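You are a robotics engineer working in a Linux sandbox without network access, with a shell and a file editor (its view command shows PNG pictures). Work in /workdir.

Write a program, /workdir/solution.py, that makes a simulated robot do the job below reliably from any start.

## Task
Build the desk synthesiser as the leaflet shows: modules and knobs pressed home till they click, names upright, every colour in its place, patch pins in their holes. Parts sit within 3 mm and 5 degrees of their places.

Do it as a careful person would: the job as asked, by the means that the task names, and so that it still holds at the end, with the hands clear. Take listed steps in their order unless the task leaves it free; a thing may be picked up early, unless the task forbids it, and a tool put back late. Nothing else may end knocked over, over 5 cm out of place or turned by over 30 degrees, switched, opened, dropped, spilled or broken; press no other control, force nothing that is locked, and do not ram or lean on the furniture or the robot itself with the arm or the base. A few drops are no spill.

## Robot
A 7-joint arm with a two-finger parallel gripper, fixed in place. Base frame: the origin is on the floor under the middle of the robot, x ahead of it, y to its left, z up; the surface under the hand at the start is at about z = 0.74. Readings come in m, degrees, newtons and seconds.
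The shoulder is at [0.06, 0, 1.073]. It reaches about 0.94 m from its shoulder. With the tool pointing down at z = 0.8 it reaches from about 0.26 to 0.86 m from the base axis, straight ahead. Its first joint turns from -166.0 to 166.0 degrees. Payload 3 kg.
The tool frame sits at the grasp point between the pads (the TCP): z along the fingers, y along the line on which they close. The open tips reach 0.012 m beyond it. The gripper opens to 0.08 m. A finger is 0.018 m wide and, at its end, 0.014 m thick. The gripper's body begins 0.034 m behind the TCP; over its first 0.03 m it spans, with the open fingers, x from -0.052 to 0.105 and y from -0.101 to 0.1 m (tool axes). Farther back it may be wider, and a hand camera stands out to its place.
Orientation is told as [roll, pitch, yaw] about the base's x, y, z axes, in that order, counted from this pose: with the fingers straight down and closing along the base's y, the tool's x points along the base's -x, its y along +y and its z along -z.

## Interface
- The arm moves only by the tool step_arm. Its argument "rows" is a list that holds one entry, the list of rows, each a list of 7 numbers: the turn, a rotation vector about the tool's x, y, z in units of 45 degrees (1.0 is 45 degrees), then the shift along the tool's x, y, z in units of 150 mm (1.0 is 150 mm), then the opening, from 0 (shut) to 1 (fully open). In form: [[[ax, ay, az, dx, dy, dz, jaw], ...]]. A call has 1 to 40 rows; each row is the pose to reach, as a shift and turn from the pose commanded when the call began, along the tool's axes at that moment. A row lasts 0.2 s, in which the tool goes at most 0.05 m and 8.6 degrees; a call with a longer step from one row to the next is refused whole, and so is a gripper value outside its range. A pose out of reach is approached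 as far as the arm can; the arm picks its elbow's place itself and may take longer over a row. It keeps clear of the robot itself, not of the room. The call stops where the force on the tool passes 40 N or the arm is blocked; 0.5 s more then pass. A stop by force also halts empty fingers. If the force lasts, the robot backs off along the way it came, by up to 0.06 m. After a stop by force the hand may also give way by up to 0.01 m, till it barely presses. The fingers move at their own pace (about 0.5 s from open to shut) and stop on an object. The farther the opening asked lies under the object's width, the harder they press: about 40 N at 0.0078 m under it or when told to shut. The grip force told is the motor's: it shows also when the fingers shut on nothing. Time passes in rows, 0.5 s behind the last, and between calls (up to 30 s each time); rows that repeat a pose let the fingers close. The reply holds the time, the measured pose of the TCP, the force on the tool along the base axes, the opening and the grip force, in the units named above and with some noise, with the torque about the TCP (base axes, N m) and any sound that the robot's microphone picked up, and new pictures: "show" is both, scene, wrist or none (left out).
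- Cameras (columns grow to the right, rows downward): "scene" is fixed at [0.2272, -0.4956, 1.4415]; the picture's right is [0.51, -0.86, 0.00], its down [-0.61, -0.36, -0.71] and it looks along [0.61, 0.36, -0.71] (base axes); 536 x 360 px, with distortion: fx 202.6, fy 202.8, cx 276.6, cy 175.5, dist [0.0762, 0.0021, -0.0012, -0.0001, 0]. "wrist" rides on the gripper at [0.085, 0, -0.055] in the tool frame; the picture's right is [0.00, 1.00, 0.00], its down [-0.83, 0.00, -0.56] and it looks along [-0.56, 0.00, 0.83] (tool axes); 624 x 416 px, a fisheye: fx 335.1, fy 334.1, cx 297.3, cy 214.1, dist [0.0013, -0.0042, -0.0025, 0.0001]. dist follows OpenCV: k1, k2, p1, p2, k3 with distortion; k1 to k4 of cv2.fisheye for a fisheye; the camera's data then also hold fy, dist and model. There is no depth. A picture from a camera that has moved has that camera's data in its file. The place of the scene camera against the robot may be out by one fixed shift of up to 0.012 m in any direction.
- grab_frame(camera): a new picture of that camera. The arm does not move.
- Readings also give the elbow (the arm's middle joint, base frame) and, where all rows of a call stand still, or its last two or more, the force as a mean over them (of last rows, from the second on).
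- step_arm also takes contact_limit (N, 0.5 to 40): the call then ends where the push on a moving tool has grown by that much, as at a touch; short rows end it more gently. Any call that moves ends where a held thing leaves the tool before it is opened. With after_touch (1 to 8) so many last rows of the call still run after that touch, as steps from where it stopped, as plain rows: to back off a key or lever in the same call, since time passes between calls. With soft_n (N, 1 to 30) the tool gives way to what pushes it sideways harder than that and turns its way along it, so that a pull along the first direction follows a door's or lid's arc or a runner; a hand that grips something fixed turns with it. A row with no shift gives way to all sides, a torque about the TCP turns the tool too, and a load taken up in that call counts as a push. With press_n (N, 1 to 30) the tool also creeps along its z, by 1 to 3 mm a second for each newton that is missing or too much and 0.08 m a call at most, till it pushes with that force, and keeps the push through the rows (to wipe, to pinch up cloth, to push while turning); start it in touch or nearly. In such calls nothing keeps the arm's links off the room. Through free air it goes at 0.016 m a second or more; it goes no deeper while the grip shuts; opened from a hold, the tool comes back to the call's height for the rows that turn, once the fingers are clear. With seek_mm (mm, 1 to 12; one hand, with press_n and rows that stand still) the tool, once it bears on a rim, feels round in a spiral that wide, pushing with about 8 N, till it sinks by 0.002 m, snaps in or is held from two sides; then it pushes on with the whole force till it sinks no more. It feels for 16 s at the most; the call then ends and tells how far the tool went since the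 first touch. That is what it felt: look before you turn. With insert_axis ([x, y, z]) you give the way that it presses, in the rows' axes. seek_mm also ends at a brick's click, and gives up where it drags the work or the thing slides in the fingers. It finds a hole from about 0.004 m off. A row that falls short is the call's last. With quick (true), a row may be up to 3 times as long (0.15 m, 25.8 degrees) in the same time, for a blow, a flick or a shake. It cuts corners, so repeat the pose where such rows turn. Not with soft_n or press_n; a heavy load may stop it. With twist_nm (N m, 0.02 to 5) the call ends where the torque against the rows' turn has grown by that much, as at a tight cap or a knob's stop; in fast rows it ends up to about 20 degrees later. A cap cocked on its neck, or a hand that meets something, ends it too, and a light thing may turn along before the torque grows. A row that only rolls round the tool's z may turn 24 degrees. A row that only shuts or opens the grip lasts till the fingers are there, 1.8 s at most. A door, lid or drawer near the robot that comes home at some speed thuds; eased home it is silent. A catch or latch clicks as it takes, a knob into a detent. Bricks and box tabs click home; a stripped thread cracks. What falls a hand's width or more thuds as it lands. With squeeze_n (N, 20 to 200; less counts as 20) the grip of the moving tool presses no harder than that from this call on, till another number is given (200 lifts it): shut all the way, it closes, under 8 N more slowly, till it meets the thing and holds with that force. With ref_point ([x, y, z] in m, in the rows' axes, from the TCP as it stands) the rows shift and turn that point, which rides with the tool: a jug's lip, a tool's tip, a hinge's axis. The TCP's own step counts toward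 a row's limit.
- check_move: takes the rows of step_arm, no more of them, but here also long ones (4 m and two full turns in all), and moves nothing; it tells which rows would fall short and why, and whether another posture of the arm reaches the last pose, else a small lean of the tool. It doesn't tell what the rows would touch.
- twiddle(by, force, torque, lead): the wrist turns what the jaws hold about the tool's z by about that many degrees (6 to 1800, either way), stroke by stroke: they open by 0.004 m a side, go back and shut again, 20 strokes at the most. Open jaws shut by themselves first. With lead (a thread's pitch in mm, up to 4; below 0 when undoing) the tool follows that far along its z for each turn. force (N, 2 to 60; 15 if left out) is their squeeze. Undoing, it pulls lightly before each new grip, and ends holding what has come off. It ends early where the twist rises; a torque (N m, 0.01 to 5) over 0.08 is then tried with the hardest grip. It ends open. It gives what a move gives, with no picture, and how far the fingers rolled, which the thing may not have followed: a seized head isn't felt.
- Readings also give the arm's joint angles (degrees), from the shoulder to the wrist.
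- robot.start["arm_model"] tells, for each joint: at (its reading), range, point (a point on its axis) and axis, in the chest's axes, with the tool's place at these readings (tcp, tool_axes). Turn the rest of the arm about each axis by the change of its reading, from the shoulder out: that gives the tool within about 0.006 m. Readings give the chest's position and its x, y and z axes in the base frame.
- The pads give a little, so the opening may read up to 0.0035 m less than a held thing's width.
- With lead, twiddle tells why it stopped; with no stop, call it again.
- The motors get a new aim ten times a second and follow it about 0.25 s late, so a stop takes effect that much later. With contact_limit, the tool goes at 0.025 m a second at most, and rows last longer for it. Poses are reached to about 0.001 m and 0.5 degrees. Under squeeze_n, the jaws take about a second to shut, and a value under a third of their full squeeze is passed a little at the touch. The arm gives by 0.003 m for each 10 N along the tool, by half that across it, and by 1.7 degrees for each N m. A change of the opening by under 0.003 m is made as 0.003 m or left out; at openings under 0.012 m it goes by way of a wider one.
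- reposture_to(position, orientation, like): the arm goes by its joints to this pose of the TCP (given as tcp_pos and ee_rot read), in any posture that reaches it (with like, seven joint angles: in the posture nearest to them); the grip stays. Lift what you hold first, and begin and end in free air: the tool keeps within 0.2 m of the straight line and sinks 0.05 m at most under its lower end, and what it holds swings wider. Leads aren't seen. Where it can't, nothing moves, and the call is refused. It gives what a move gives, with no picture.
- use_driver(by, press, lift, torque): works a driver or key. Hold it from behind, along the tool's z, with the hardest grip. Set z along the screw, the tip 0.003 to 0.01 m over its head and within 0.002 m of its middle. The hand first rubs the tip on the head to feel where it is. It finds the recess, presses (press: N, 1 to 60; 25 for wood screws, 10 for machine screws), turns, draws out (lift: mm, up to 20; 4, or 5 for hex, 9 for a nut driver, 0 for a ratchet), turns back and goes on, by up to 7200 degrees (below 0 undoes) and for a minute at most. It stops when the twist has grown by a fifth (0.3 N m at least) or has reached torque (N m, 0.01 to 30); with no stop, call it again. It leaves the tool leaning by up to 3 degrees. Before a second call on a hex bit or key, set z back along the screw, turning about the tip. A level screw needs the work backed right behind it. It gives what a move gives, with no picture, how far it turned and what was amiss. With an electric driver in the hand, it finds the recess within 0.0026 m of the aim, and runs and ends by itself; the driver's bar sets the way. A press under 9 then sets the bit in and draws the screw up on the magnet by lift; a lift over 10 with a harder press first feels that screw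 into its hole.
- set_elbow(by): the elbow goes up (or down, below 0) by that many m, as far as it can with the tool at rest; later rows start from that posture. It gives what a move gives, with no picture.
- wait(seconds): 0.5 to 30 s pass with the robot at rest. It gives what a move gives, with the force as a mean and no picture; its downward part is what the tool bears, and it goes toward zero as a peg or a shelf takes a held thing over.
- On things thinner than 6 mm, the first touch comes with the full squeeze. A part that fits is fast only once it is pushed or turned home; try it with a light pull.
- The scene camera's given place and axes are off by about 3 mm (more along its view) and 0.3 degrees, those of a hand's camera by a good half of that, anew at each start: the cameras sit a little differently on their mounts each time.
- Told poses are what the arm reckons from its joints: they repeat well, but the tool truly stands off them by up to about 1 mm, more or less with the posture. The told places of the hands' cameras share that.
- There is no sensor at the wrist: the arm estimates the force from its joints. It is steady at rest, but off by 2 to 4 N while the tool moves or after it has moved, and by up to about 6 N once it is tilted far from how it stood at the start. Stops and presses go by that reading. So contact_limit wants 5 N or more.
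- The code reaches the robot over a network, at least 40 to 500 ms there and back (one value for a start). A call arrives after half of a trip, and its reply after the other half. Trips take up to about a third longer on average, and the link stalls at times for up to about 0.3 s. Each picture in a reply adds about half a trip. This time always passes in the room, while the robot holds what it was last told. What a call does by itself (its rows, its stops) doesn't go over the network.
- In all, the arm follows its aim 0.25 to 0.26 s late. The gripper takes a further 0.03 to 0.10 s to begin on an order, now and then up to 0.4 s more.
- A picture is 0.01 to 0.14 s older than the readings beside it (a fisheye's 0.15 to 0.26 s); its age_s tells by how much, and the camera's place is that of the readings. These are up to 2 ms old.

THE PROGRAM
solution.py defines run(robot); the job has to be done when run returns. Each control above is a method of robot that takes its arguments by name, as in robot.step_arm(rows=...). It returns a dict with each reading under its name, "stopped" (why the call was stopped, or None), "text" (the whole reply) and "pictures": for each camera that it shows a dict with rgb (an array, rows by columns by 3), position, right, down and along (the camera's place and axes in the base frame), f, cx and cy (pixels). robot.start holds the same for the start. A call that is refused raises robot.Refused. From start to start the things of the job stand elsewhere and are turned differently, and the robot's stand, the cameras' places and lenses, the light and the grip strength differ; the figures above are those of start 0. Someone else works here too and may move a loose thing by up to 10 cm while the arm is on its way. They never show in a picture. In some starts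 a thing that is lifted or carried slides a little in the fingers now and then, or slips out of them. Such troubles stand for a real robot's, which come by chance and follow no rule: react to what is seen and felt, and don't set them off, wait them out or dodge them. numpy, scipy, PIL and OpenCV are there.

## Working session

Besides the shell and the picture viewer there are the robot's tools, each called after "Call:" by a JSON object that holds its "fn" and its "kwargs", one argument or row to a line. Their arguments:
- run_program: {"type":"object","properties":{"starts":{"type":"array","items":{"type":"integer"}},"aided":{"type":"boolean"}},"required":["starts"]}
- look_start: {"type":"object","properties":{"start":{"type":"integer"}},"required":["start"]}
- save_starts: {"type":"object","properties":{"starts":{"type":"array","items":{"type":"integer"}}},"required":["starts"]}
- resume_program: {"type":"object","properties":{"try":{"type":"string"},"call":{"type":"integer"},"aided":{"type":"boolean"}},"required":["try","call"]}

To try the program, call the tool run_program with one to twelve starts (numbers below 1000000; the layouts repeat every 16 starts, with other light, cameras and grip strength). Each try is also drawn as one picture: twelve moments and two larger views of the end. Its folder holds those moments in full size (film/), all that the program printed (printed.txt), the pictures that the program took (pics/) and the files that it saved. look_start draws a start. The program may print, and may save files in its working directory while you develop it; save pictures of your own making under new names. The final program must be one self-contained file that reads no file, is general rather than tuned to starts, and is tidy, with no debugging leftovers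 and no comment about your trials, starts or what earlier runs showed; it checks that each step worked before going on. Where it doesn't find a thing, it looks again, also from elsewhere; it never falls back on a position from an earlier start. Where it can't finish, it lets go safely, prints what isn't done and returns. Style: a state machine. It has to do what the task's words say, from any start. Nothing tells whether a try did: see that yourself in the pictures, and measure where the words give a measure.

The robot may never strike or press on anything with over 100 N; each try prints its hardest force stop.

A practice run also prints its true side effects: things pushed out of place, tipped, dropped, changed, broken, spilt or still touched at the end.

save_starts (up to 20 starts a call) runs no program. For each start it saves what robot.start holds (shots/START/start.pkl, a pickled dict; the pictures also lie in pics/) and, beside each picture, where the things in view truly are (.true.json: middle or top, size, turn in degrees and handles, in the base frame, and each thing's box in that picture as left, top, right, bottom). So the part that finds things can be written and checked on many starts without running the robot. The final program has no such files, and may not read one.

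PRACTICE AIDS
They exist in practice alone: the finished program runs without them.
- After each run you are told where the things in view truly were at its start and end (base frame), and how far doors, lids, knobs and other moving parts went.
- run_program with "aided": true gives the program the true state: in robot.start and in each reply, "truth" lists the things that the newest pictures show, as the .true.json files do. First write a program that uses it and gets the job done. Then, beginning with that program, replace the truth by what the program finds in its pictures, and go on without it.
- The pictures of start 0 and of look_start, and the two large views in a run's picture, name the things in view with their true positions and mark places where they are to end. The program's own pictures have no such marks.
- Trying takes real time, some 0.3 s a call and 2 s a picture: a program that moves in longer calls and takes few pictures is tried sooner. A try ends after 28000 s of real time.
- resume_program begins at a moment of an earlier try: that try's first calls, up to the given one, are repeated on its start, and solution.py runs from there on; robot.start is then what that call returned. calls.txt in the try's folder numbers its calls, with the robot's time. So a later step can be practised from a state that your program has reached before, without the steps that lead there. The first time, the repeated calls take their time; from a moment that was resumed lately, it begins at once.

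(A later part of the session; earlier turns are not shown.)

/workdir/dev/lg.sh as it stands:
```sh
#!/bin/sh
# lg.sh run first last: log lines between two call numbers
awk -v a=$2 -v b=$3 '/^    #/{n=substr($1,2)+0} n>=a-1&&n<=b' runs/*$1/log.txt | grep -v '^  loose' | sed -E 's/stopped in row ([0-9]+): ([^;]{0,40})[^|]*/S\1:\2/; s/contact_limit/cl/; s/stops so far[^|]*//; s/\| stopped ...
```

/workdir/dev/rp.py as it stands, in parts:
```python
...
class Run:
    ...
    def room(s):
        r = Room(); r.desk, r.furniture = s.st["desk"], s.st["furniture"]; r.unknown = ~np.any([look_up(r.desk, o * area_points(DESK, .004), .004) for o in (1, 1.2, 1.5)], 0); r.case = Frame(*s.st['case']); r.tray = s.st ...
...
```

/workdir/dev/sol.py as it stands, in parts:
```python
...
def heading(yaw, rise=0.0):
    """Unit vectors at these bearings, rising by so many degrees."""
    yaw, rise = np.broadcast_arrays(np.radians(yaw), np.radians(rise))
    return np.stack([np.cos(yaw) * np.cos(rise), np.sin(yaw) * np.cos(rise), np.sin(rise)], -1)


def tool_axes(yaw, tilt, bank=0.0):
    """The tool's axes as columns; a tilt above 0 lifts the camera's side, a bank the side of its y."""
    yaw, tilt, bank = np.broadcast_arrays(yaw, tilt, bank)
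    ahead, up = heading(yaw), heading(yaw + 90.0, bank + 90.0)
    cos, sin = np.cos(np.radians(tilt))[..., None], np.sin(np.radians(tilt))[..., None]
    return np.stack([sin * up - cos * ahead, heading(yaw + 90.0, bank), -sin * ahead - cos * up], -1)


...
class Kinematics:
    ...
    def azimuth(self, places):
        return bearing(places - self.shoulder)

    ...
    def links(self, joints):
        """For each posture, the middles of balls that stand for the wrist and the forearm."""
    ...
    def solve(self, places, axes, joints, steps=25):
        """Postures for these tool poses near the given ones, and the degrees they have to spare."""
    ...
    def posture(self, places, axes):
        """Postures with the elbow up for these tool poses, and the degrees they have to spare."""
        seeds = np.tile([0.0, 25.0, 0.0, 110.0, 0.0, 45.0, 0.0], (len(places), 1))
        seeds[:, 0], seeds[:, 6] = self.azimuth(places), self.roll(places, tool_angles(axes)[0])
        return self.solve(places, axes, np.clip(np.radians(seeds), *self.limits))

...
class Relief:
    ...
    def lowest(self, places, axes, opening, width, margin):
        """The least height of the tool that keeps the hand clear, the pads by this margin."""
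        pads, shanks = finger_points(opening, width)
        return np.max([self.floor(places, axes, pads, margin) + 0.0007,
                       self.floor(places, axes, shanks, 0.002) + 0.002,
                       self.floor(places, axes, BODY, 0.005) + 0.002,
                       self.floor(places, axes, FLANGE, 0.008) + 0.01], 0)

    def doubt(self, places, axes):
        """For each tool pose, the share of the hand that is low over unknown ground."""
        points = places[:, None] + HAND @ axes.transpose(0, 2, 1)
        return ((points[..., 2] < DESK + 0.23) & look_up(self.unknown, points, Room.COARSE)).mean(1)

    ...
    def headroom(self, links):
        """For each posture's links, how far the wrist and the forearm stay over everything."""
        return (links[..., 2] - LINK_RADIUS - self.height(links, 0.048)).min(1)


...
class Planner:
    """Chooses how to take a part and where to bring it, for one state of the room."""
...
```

```bash
cd /workdir/dev && cat > a.py <<'E'
from rp import *
import sol
R=Run('029_start115'); K=R.K; room=R.room()
az=K.azimuth(np.array([0.9337,0.203,0.7485]))
P=Planner(K,room)
for rad in (.85,.86,.87,.88):
    c=np.append(K.shoulder[:2],.757)+rad*heading(az)
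    for yaw,t in ((0,-32),(180,32),(180,40),(180,50),(165,50),(150,50),(195,50)):
        ax=tool_axes(np.array([az+yaw]),np.array([t],float)); j,sp=K.posture(c[None],ax); j2,sp2=K.solve(c[None],ax,j,60)
        print(rad,yaw,t,np.degrees(j[0]).round(),sp.round(1),np.degrees(j2[0]).round(),sp2.round(1),'head',P.relief.headroom(K.links(j)).round(3),'doubt',P.relief.doubt(c[None],ax).round(2),'low',P.relief.lowest(c[None],ax,.026,.016,.001).round(4))
E
python a.py
```

```text
0.85 0 -32 [13. 73.  0. 59. -0. 16. -0.] [25.] [13. 73.  0. 59. -0. 16. -0.] [25.] head [0.04] doubt [0.01] low [0.8438]
0.85 180 32 [  13.   73.    0.   59.   -0.   16. -180.] [24.9] [  13.   73.    0.   59.   -0.   16. -180.] [24.9] head [0.04] doubt [0.01] low [0.8438]
0.85 180 40 [  13.   74.    0.   63.   -0.    3. -180.] [25.3] [  13.   74.    0.   63.   -0.    3. -180.] [25.3] head [0.013] doubt [0.] low [0.8488]
0.85 180 50 [  13.   77.    0.   64.   -0.  -10. -180.] [22.4] [  13.   77.    0.   64.   -0.  -10. -180.] [22.4] head [-0.023] doubt [0.] low [0.8555]
0.85 165 50 [  30.   80.  -28.   64.    4.   -5. -146.] [19.3] [  30.   80.  -28.   64.    4.   -5. -146.] [19.3] head [-0.048] doubt [0.] low [0.7611]
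0.85 150 50 [  38.   82.  -41.   62.   -6.    7. -115.] [16.6] [  38.   82.  -41.   62.   -6.    7. -115.] [16.6] head [-0.043] doubt [0.] low [0.7568]
0.85 195 50 [  -5.   80.   28.   64.   -9.   -5. -209.] [0.] [  -5.   80.   28.   64.   -9.   -5. -209.] [0.] head [0.004] doubt [0.02] low [0.8555]
0.86 0 -32 [13. 77.  0. 53. -0. 19. -0.] [18.9] [13. 77.  0. 53. -0. 19. -0.] [18.9] head [0.04] doubt [0.01] low [0.8438]
0.86 180 32 [  13.   77.    0.   53.   -0.   19. -180.] [18.8] [  13.   77.    0.   53.   -0.   19. -180.] [18.8] head [0.04] doubt [0.01] low [0.8438]
0.86 180 40 [  13.   76.    0.   58.   -0.    6. -180.] [22.6] [  13.   76.    0.   58.   -0.    6. -180.] [22.6] head [0.013] doubt [0.01] low [0.8488]
0.86 180 50 [  13.   79.    0.   59.   -0.   -8. -180.] [19.9] [  13.   79.    0.   59.   -0.   -8. -180.] [19.9] head [-0.023] doubt [0.] low [0.8555]
0.86 165 50 [  29.   82.  -28.   59.    3.   -3. -146.] [17.2] [  29.   82.  -28.   59.    3.   -3. -146.] [17.2] head [-0.048] doubt [0.] low [0.7606]
0.86 150 50 [  35.   84.  -40.   57.   -6.   10. -115.] [14.8] [  35.   84.  -40.   57.   -6.   10. -115.] [14.8] head [-0.043] doubt [0.] low [0.7553]
0.86 195 50 [  -4.   82.   29.   59.  -10.   -3. -209.] [0.] [  -4.   82.   29.   59.  -10.   -3. -209.] [0.] head [0.004] doubt [0.03] low [0.8555]
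0.87 0 -32 [13. 81. -0. 45.  0. 22. -0.] [10.7] [13. 81. -0. 45.  0. 22. -0.] [10.7] head [0.061] doubt [0.01] low [0.8438]
0.87 180 32 [  13.   81.    0.   45.    0.   23. -180.] [10.6] [  13.   81.    0.   45.    0.   23. -180.] [10.6] head [0.061] doubt [0.01] low [0.8438]
0.87 180 40 [  13.   80.    0.   52.   -0.    9. -180.] [17.5] [  13.   80.    0.   52.   -0.    9. -180.] [17.5] head [0.013] doubt [0.01] low [0.8488]
0.87 180 50 [  13.   82.    0.   53.   -0.   -5. -180.] [16.9] [  13.   82.    0.   53.   -0.   -5. -180.] [16.9] head [-0.023] doubt [0.01] low [0.8555]
0.87 165 50 [  28.   84.  -28.   53.    3.    0. -145.] [14.6] [  28.   84.  -28.   53.    3.    0. -145.] [14.6] head [-0.048] doubt [0.] low [0.8248]
0.87 150 50 [  33.   87.  -39.   50.   -6.   13. -116.] [12.4] [  33.   87.  -39.   50.   -6.   13. -116.] [12.4] head [-0.044] doubt [0.] low [0.7553]
0.87 195 50 [  -3.   85.   29.   53.  -11.    0. -209.] [0.] [  -3.   85.   29.   53.  -11.    0. -209.] [0.] head [0.004] doubt [0.04] low [0.8555]
0.88 0 -32 [13. 90. -0. 27.  0. 31. -0.] [-7.2] [13. 90. -0. 27.  0. 31. -0.] [-7.2] head [0.058] doubt [0.02] low [0.8438]
0.88 180 32 [  13.   90.   -0.   27.    0.   31. -180.] [-1.] [  13.   90.   -0.   27.    0.   31. -180.] [-1.] head [0.058] doubt [0.02] low [0.8438]
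0.88 180 40 [  13.   84.    0.   43.    0.   13. -180.] [8.8] [  13.   84.    0.   43.    0.   13. -180.] [8.8] head [0.036] doubt [0.02] low [0.8488]
0.88 180 50 [  13.   86.    0.   45.   -0.   -1. -180.] [10.9] [  13.   86.    0.   45.   -0.   -1. -180.] [10.9] head [-0.023] doubt [0.01] low [0.8555]
0.88 165 50 [  25.   88.  -28.   45.    2.    4. -145.] [11.1] [  25.   88.  -28.   45.    2.    4. -145.] [11.1] head [-0.048] doubt [0.] low [0.8371]
0.88 150 50 [  29.   90.  -38.   40.   -7.   17. -116.] [6.4] [  29.   90.  -38.   40.   -7.   17. -116.] [6.4] head [-0.044] doubt [0.] low [0.7553]
0.88 195 50 [  -1.   89.   31.   45.  -12.    4. -209.] [0.] [  -1.   89.   31.   45.  -12.    4. -209.] [0.] head [0.004] doubt [0.05] low [0.8555]
```

```bash
cd /workdir && sh dev/lg.sh 029_start118 330 362 140 | grep -v 'step n[0-9]*  *t' ; echo; sh dev/lg.sh 029_start120 194 236 140| grep -v 'step n[0-9]*  *t'; grep -E '#(20[1-7]|21[5-8]) ' runs/029_start120/log.txt | cut -c1-130;  grep -E '#(33[89]|340|349|35[01]) ' runs/029_start118/log.txt | cut -c1-130
```

```text
  held off[ 0.     -0.     -0.0006]
check [red pin in C2 try 2]
    #331 step n11  PIC t789 [0.4694, 0.3089, 0.9406] F[0.3, -0.4, 0.1] w0.0797  
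  case [  0.4417   0.3096   0.78   314.5256] mount [ 0.0012 -0.0008  0.0017 -0.0025 -0.002   0.0009]
choose [red pin in C2 try 2]
  part yellow pin [0.7167 0.0351 0.746 ] ax[0.27 0.96 0.  ] q0.75 f0
inspect [yellow pin in B3 try 0]
    #332 step n11  PIC t793 [0.765, 0.0721, 0.877] F[0.8, -1.1, -0.7] w0.0797  
    #333 step n4  PIC t795 [0.6574, 0.0445, 0.8758] F[0.1, -1.3, -0.3] w0.0797  
  part yellow pin [0.7168 0.0351 0.746 ] ax[0.28 0.96 0.  ] q0.73 f0
plan [yellow pin in B3 try 1]
  grasp [0.7222 0.0383 0.7527] yaw 320 tilt 0 bank 0 open 0.043 c[ 0.0022 -0.0059  0.0067] lean -90 v1.32 -> None
grip [yellow pin in B3 try 1]
    #335 step n7 cl=12.0 t801 [0.7096, 0.0391, 0.8458] F[0.8, -0.2, 0.1] w0.0427  
    #337 step n4 cl=8.0 t805 [0.7221, 0.0383, 0.7533] F[0.6, -0.7, -0.3] w0.0427  
inspect [yellow pin in B3 try 1]
    #342 step n16 cl=12.0 t816 [0.7625, 0.064, 0.8671] F[-0.3, -0.9, -0.5] w0.0799  
    #343 step n3  PIC t818 [0.7666, 0.068, 0.8759] F[0.0, -0.8, -0.8] w0.0799  
    #344 step n4  PIC t820 [0.6588, 0.0483, 0.8778] F[-0.6, -1.0, 0.6] w0.0799  
  part yellow pin [0.7194 0.0409 0.746 ] ax[0.1  0.99 0.  ] q0.71 f1
plan [yellow pin in B3 try 2]
  grasp [0.7234 0.0287 0.7538] yaw 288 tilt -8 bank 0 open 0.025 c[0.0138 0.     0.006 ] lean -98 v1.02 -> None
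grip [yellow pin in B3 try 2]
    #346 step n5 cl=12.0 t826 [0.6988, 0.0365, 0.8459] F[0.1, -0.8, -0.4] w0.0254  
    #348 step n5 cl=8.0 t832 [0.7228, 0.0287, 0.7545] F[0.1, -1.0, 0.2] w0.0254  
inspect [yellow pin in B3 try 2]
    #353 step n13 cl=12.0 t842 [0.7542, 0.0688, 0.8541] F[0.4, -0.6, 0.6] w0.0797  
    #354 step n7  PIC t844 [0.7624, 0.081, 0.8768] F[-0.7, -0.8, 1.0] w0.0797  
    #355 step n4  PIC t846 [0.6596, 0.0435, 0.8766] F[-1.3, 1.3, 0.1] w0.0797  
  part yellow pin [0.7238 0.0502 0.746 ] ax[0.84 0.55 0.  ] q0.73 f0
plan [yellow pin in B3 try 3]
  grasp [0.7314 0.0515 0.7527] yaw 315 tilt 0 bank 0 open 0.043 c[ 0.0045 -0.0064  0.0067] lean 90 v1.50 -> None
grip [yellow pin in B3 try 3]
    #357 step n6 cl=12.0 t853 [0.7119, 0.0486, 0.8461] F[2.6, -0.9, 0.5] w0.0427  
    #359 step n4 cl=8.0 t857 [0.7314, 0.0514, 0.7529] F[0.2, 0.2, 0.3] w0.0427  
set_down [yellow pin in B3 try 3]

    #193 step n7  PIC t498 [0.4968, 0.3786, 0.9405] F[-0.6, 0.0, 0.6] w0.0799  
  case [  0.4824   0.4025   0.78   257.8155] mount [ 0.0004  0.0011  0.0024  0.0024  0.0018 -0.0011]
choose [upper knob of the envelope module try 1]
  part cream knob [0.5662 0.1958 0.7485] ax[-0. -0. -1.] q0.62 f0
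inspect [lower knob of the envelope module try 0]
    #194 step n8  PIC t500 [0.5781, 0.1374, 0.8782] F[-0.1, -0.8, 2.4] w0.0799  
    #195 set_ n0  t501 [0.5781, 0.1376, 0.8783] F[-0.2, -0.5, 2.3] w0.0799  out of reach, approached as far as the arm can: row 1
    #196 step n1  PIC t502 [0.578, 0.1376, 0.8782] F[-0.1, -0.5, 2.2] w0.0799  
    #197 step n4  PIC t504 [0.5996, 0.245, 0.8792] F[0.5, -0.5, 0.7] w0.0799  
  part cream knob [0.5673 0.1952 0.7485] ax[-0. -0. -1.] q0.69 f0
plan [lower knob of the envelope module try 1]
  grasp [0.5673 0.1952 0.756 ] yaw 0 tilt 0 bank 0 open 0.026 c[0.     0.     0.0075] lean -0 v2.56 -> [0.4597 0.4586 0.7929]
grip [lower knob of the envelope module try 1]
    #199 step n5 cl=8.0 t508 [0.5672, 0.1956, 0.7566] F[1.2, 0.4, 0.9] w0.0258  
insert [lower knob of the envelope module try 1]
    #203 step n4 cl=8.0 t515 [0.4592, 0.4583, 0.8113] F[0.5, -0.1, 2.1] w0.0153 S4:the force on the tool changed by as much
    #204 step n3 press_n=10.0 seek_mm=5 t532 [0.4569, 0.4637, 0.811] F[-4.4, -2.1, 8.9] w0.0153  the tool went since the first touch: [-0.00
  held off[-0.0001  0.      0.0005]
set_down [lower knob of the envelope module try 1]
    #207 step n3 cl=8.0 t539 [0.6232, 0.1328, 0.7631] F[-0.5, -1.0, 1.1] w0.0153  
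    #210 step n9  PIC t544 [0.4962, 0.3796, 0.9411] F[0.5, -0.1, 0.1] w0.0796  
inspect [lower knob of the envelope module try 1]
    #211 step n16  PIC t548 [0.6736, 0.1658, 0.8834] F[0.7, 0.2, 1.5] w0.0796  
    #212 step n4  PIC t549 [0.5653, 0.1467, 0.8847] F[1.1, 0.7, 1.2] w0.0796  
  part cream knob [0.6222 0.1329 0.7545] ax[-0. -0. -1.] q0.53 f1
plan [lower knob of the envelope module try 2]
  grasp [0.6222 0.1329 0.762 ] yaw 0 tilt 0 bank 0 open 0.026 c[0.     0.     0.0075] lean -0 v2.56 -> [0.4587 0.4606 0.7929]
grip [lower knob of the envelope module try 2]
    #214 step n5 cl=8.0 t556 [0.6222, 0.1331, 0.7618] F[-1.5, 0.3, 0.7] w0.0255  
inspect [lower knob of the envelope module try 2]
    #218 step n16  PIC t564 [0.5635, 0.1194, 0.8845] F[0.4, 1.0, 0.0] w0.0799  
    #219 step n4  PIC t565 [0.6725, 0.0999, 0.8854] F[-0.1, 1.1, -0.1] w0.0799  
  part cream knob [0.6222 0.1329 0.7545] ax[-0. -0. -1.] q0.53 f2
choose [lower knob of the envelope module try 3]
  part cream knob [0.7637 0.13   0.7545] ax[-0. -0. -1.] q0.58 f0
inspect [lower knob of the envelope module try 3]
    #220 step n35  PIC t574 [0.8068, 0.1709, 0.885] F[0.0, 0.7, 0.9] w0.0799  
    #221 step n4  PIC t575 [0.7046, 0.1334, 0.8853] F[0.1, 1.6, 0.9] w0.0799  
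  part cream knob [0.7628 0.1297 0.7545] ax[-0. -0. -1.] q0.57 f0
plan [lower knob of the envelope module try 4]
  grasp [0.7628 0.1265 0.762 ] yaw 90 tilt 0 bank 0 open 0.026 c[-0.0032  0.      0.0075] lean -0 v2.53 -> [0.4587 0.4606 0.7929]
grip [lower knob of the envelope module try 4]
    #223 step n5 cl=8.0 t580 [0.7632, 0.1266, 0.762] F[-0.9, 0.9, 1.4] w0.0258  
insert [lower knob of the envelope module try 4]
    #227 step n3 cl=8.0 t588 [0.4602, 0.4584, 0.8016] F[-2.2, 0.5, 0.9] w0.0153  
    #228 step n6 press_n=28.0 t590 [0.4604, 0.4585, 0.7966] F[-8.9, -7.3, 28.5] w0.0153  heard: snap
  held off[ 0.0001  0.     -0.0001]
check [lower knob of the envelope module try 4]
    #232 step n23  PIC t599 [0.4968, 0.381, 0.9405] F[0.3, -1.1, 0.2] w0.0799  
  case [  0.4819   0.4038   0.78   257.9883] mount [ 0.0004  0.0011  0.0024  0.0024  0.0018 -0.0011]
choose [lower knob of the envelope module try 4]
  part cream knob [0.7628 0.1297 0.7545] ax[-0. -0. -1.] q0.57 f0
search_again [upper knob of the echo module try 0]
    #233 step n13  PIC t603 [0.7577, 0.1829, 0.9276] F[0.9, 0.2, 2.9] w0.0799  
    #234 step n5  PIC t604 [0.6271, 0.2188, 0.9304] F[0.3, 0.4, 0.8] w0.0799  
  tray [  0.7081   0.1619   0.749  314.9597]
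choose [upper knob of the echo module try 0]
  part cream knob [0.694  0.0839 0.7545] ax[-0. -0. -1.] q0.55 f0
inspect [upper knob of the echo module try 0]
    #235 step n6  PIC t608 [0.7536, 0.0919, 0.8849] F[-0.3, 1.0, 0.9] w0.0799  
    #236 step n4  PIC t609 [0.6465, 0.1214, 0.8838] F[-0.8, 0.2, 1.2] w0.0799  
  part cream knob [0.6928 0.0849 0.7545] ax[-0. -0. -1.] q0.55 f0
plan [upper knob of the echo module try 1]
  grasp [0.6928 0.0849 0.762 ] yaw 0 tilt 0 bank 0 open 0.026 c[0.     0.     0.0075] lean -0 v2.56 -> [0.5161 0.4011 0.7929]
grip [upper knob of the echo module try 1]
    #201 step n2  t511 [0.5663, 0.1949, 0.7742] F[-0.8, 0.0, -0.2] w0.0153  
    #202 step n13  t514 [0.4601, 0.4585, 0.8188] F[0.6, -0.2, 1.0] w0.0153  
    #203 step n4 contact_limit=8.0 t515 [0.4592, 0.4583, 0.8113] F[0.5, -0.1, 2.1] w0.0153 stopped in row 4: the force on the tool
    #204 step n3 press_n=10.0 seek_mm=5 t532 [0.4569, 0.4637, 0.811] F[-4.4, -2.1, 8.9] w0.0153  the tool went since the first tou
    #205 step n2  t534 [0.4577, 0.4627, 0.8224] F[-0.2, -0.5, 1.9] w0.0153  
    #206 step n15  t537 [0.6234, 0.1346, 0.7745] F[-0.2, -0.9, 0.3] w0.0153  
    #207 step n3 contact_limit=8.0 t539 [0.6232, 0.1328, 0.7631] F[-0.5, -1.0, 1.1] w0.0153  
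    #215 step n3  t557 [0.6222, 0.133, 0.7618] F[-1.5, 0.4, 0.7] w0.0  
    #216 step n2  t558 [0.6222, 0.133, 0.7618] F[-1.4, 0.1, 0.6] w0.0258  
    #217 step n3  t560 [0.6218, 0.1332, 0.7921] F[-0.7, 0.2, -0.8] w0.0258  
    #218 step n16  PIC t564 [0.5635, 0.1194, 0.8845] F[0.4, 1.0, 0.0] w0.0799  
    #338 step n3  t807 [0.7222, 0.0379, 0.7533] F[0.6, -0.3, -0.2] w0.0211  stops so far: 2, the hardest at 40 N
    #339 step n2  t808 [0.7222, 0.0379, 0.7533] F[0.7, -0.3, -0.2] w0.0432  stops so far: 2, the hardest at 40 N
    #340 step n3  t810 [0.7225, 0.0387, 0.7829] F[-0.2, -1.4, -0.2] w0.0432  stops so far: 2, the hardest at 40 N
    #349 step n3  t834 [0.7227, 0.0289, 0.7542] F[0.1, -1.2, -0.5] w0.0  stops so far: 2, the hardest at 40 N
    #350 step n2  t835 [0.7227, 0.0289, 0.7542] F[0.1, -1.1, -0.5] w0.025  stops so far: 2, the hardest at 40 N
    #351 step n3  t836 [0.7234, 0.0287, 0.7845] F[-0.6, -1.5, -0.8] w0.025  stops so far: 2, the hardest at 40 N
```

```bash
cd /workdir/dev && cat > a.py <<'E'
from rp import *
import glob
for d in sorted(glob.glob('/workdir/runs/029_*')):
    R=Run(os.path.basename(d)); C=R.calls
    ok=[c for c in C if not isinstance(c[2],str)]
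    mx=max(c[2]['finger_force'] for c in ok)
    out=[]
    for i,c in enumerate(C):
        if not isinstance(c[2],str) and c[1].get('contact_limit')==8.0 and c[2]['finger_force']>5 and c[2]['grip_width']>0.004 and c[1].get('squeeze_n',200)==200:
            out.append(f"{c[2]['finger_force']:.0f}")
    print(os.path.basename(d), 'max',mx, ' '.join(out))
E
python a.py; python t_bias.py 029 | grep -v '^  '
```

```text
029_start114 max 28.6 28 28 28 27 28 28 28 28 28 27 28 28 28 28 28 28 28 28 28 28
029_start115 max 33.8 33 33 33 33 32 33 33 33 33 33 33 33 33 33 33 33 33 33 33
029_start116 max 36.9 36 36 36 36 36 36 37 36 36 36 36 36 36 36 36 36 36 36 36 36
029_start117 max 40.7 40 40 40 39 40 40 40 40 40 40 40 40 40 40 40 40 40 40 40 40
029_start118 max 29.6 29 29 29 29 29 29 29 29 29 29 29 29 29 29 29 29 29 29 29 29
029_start120 max 24.9 25 24 24 24 24 24 24 24 24 24 24 24 24 24 24 24 24 24 24 24 25 24
029_start121 max 34.8 34 34 34 34 34 33 34 34 34 34 35 34 34 34 34 34 34 34 34 34
029_start122 max 41.9 41 41 41 41 41 42 41 40 42 41 41 41 41 41 41 41 41 41 41 41
029_start123 max 22.8 22 22 22 22 22 22 22 22 22 22 22 22 22 22 23 22 22 22 22 22
029_start124 max 45.8 45 45 45 45 45 45 45 45 45 45 45 45 45 44 45 45 44 45 45 45
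('knob', 'neg') 2 seek 2 lost 0 mean end [-0.34  0.  ] sd [0.48 0.66] touch [0.77 0.68] [0.2  0.19] free [nan nan]
('knob', 'pos') 3 seek 3 lost 0 mean end [-1.59 -0.21] sd [0.5  1.91] touch [ 0.45 -0.09] [0.24 0.47] free [nan nan]
('knob', 'up') 85 seek 56 lost 1 mean end [-0.15 -0.27] sd [0.95 1.3 ] touch [0.19 0.1 ] [0.54 0.53] free [ 0.16 -0.12]
('module', 'up') 50 seek 31 lost 0 mean end [ 0.68 -0.4 ] sd [1.69 1.09] touch [ 0.12 -0.03] [0.63 0.61] free [ 0.01 -0.26]
('pin', 'neg') 34 seek 6 lost 4 mean end [-0.09 -0.04] sd [1.13 1.58] touch [0.25 0.2 ] [0.38 0.47] free [ 0.   -0.01]
('pin', 'pos') 21 seek 5 lost 0 mean end [ 0.34 -1.2 ] sd [1.74 0.83] touch [-0.06  0.19] [0.36 0.71] free [ 0.19 -0.08]
('pin', 'up') 5 seek 1 lost 0 mean end [-2.99 -0.47] sd [0. 0.] touch [ 0.15 -1.38] [0. 0.] free [ 0.31 -0.25]/workdir/dev/t_bias.py:27: RuntimeWarning: Mean of empty slice.
  print(key,len(a),'seek',len(s),'lost',(a[:,4]==2).sum(),'mean end',s[:,:2].mean(0).round(2),'sd',s[:,:2].std(0).round(2),'touch',s[:,2:4].mean(0).round(2),s[:,2:4].std(0).round(2),'free',a[a[:,4]==0][:,:2].mean(0).round(2))
numpy/_core/_methods.py:136: RuntimeWarning: invalid value encountered in divide
  ret = um.true_divide(
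```

```bash
cd /workdir && for d in runs/029_*; do awk -v d=$(basename $d) '/^[a-z_]+ \[/{s=$0} /^  grasp/{g=$0; sub(/.*yaw/,"yaw",g)} /contact_limit=8.0/{p=substr($0,1,120)} /seek_mm/{ if (s ~ /pin/ && $0 !~ /sank/) {print d, s, g; print p; print substr($0,1,200); getline; print substr($0,1,120); getline; print substr($0,1,120)}}' $d/log.txt; done
```

```text
029_start114 insert [green pin in A4 try 2] yaw 21 tilt 50 bank 0 open 0.022 c[0.0011 0.     0.0158] lean -40 v1.40 -> [0.3537 0.2539 0.79  ]
    #452 step n4 contact_limit=8.0 t1078 [0.3599, 0.247, 0.8149] F[3.1, 3.0, 0.4] w0.0104 stopped in row 4: the force on
    #453 step n3 press_n=10.0 seek_mm=5 t1097 [0.3587, 0.2486, 0.8017] F[-0.3, 4.9, 7.8] w0.0104  the tool went since the first touch: [-0.0016, 0.0014, -0.0006]
    #454 step n2  t1099 [0.3588, 0.2484, 0.8018] F[1.9, 1.8, -1.0] w0.0184  
    #455 step n3  t1100 [0.3581, 0.2477, 0.8345] F[2.8, 1.4, -1.6] w0.0184  
029_start116 insert [green pin in A4 try 2] yaw 62 tilt 50 bank 0 open 0.022 c[-0.002   0.      0.0121] lean -40 v1.79 -> [0.5289 0.2769 0.79  ]
    #391 step n4 contact_limit=8.0 t930 [0.5187, 0.2792, 0.8127] F[-1.2, -1.5, -1.3] w0.0105 stopped in row 3: the force
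    #392 step n3 press_n=10.0 seek_mm=5 t949 [0.5158, 0.2799, 0.8007] F[0.8, -8.0, 4.5] w0.0105  the tool went since the first touch: [-0.0028, 0.0014, -0.0001]
    #393 step n2  t950 [0.5158, 0.2798, 0.8008] F[-0.3, -1.5, -1.7] w0.0195  
    #394 step n3  t952 [0.5148, 0.2814, 0.833] F[-0.8, -0.9, -1.0] w0.0195  
029_start117 insert [green pin in A4 try 1] yaw 70 tilt 45 bank 0 open 0.022 c[-0.0011 -0.      0.0124] lean -45 v1.78 -> [0.5547 0.4119 0.79  ]
    #396 step n4 contact_limit=8.0 t961 [0.556, 0.4031, 0.8085] F[-3.2, -2.1, -7.5] w0.0106 stopped in row 4: the force 
    #397 step n3 press_n=10.0 seek_mm=5 t979 [0.5546, 0.4026, 0.7962] F[1.2, -1.6, 0.1] w0.0106  the tool went since the first touch: [-0.0017, -0.0001, -0.001]
    #398 step n2  t980 [0.5548, 0.4025, 0.7962] F[-2.5, -2.4, -6.3] w0.0185  
    #399 step n3  t981 [0.5521, 0.4035, 0.8278] F[-2.6, -1.0, -5.5] w0.0185  
029_start121 insert [red pin in C2 try 2] yaw 323 tilt 45 bank 0 open 0.022 c[-0.0011  0.      0.0124] lean -45 v1.78 -> [ 0.8147 -0.0517  0.79  ]
    #275 step n4 contact_limit=8.0 t662 [0.8082, -0.0437, 0.8087] F[-5.6, -1.3, 1.6] w0.0106 stopped in row 4: the force
    #276 step n3 press_n=10.0 seek_mm=5 t680 [0.8081, -0.0423, 0.7971] F[-12.3, -2.0, 6.7] w0.0106  the tool went since the first touch: [0.0, 0.001, -0.0011]
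    #277 step n2  t681 [0.808, -0.0422, 0.7972] F[-5.8, -1.9, -1.8] w0.0185  
    #278 step n3  t682 [0.8091, -0.0435, 0.8276] F[-5.3, -1.3, 1.0] w0.0185  
```

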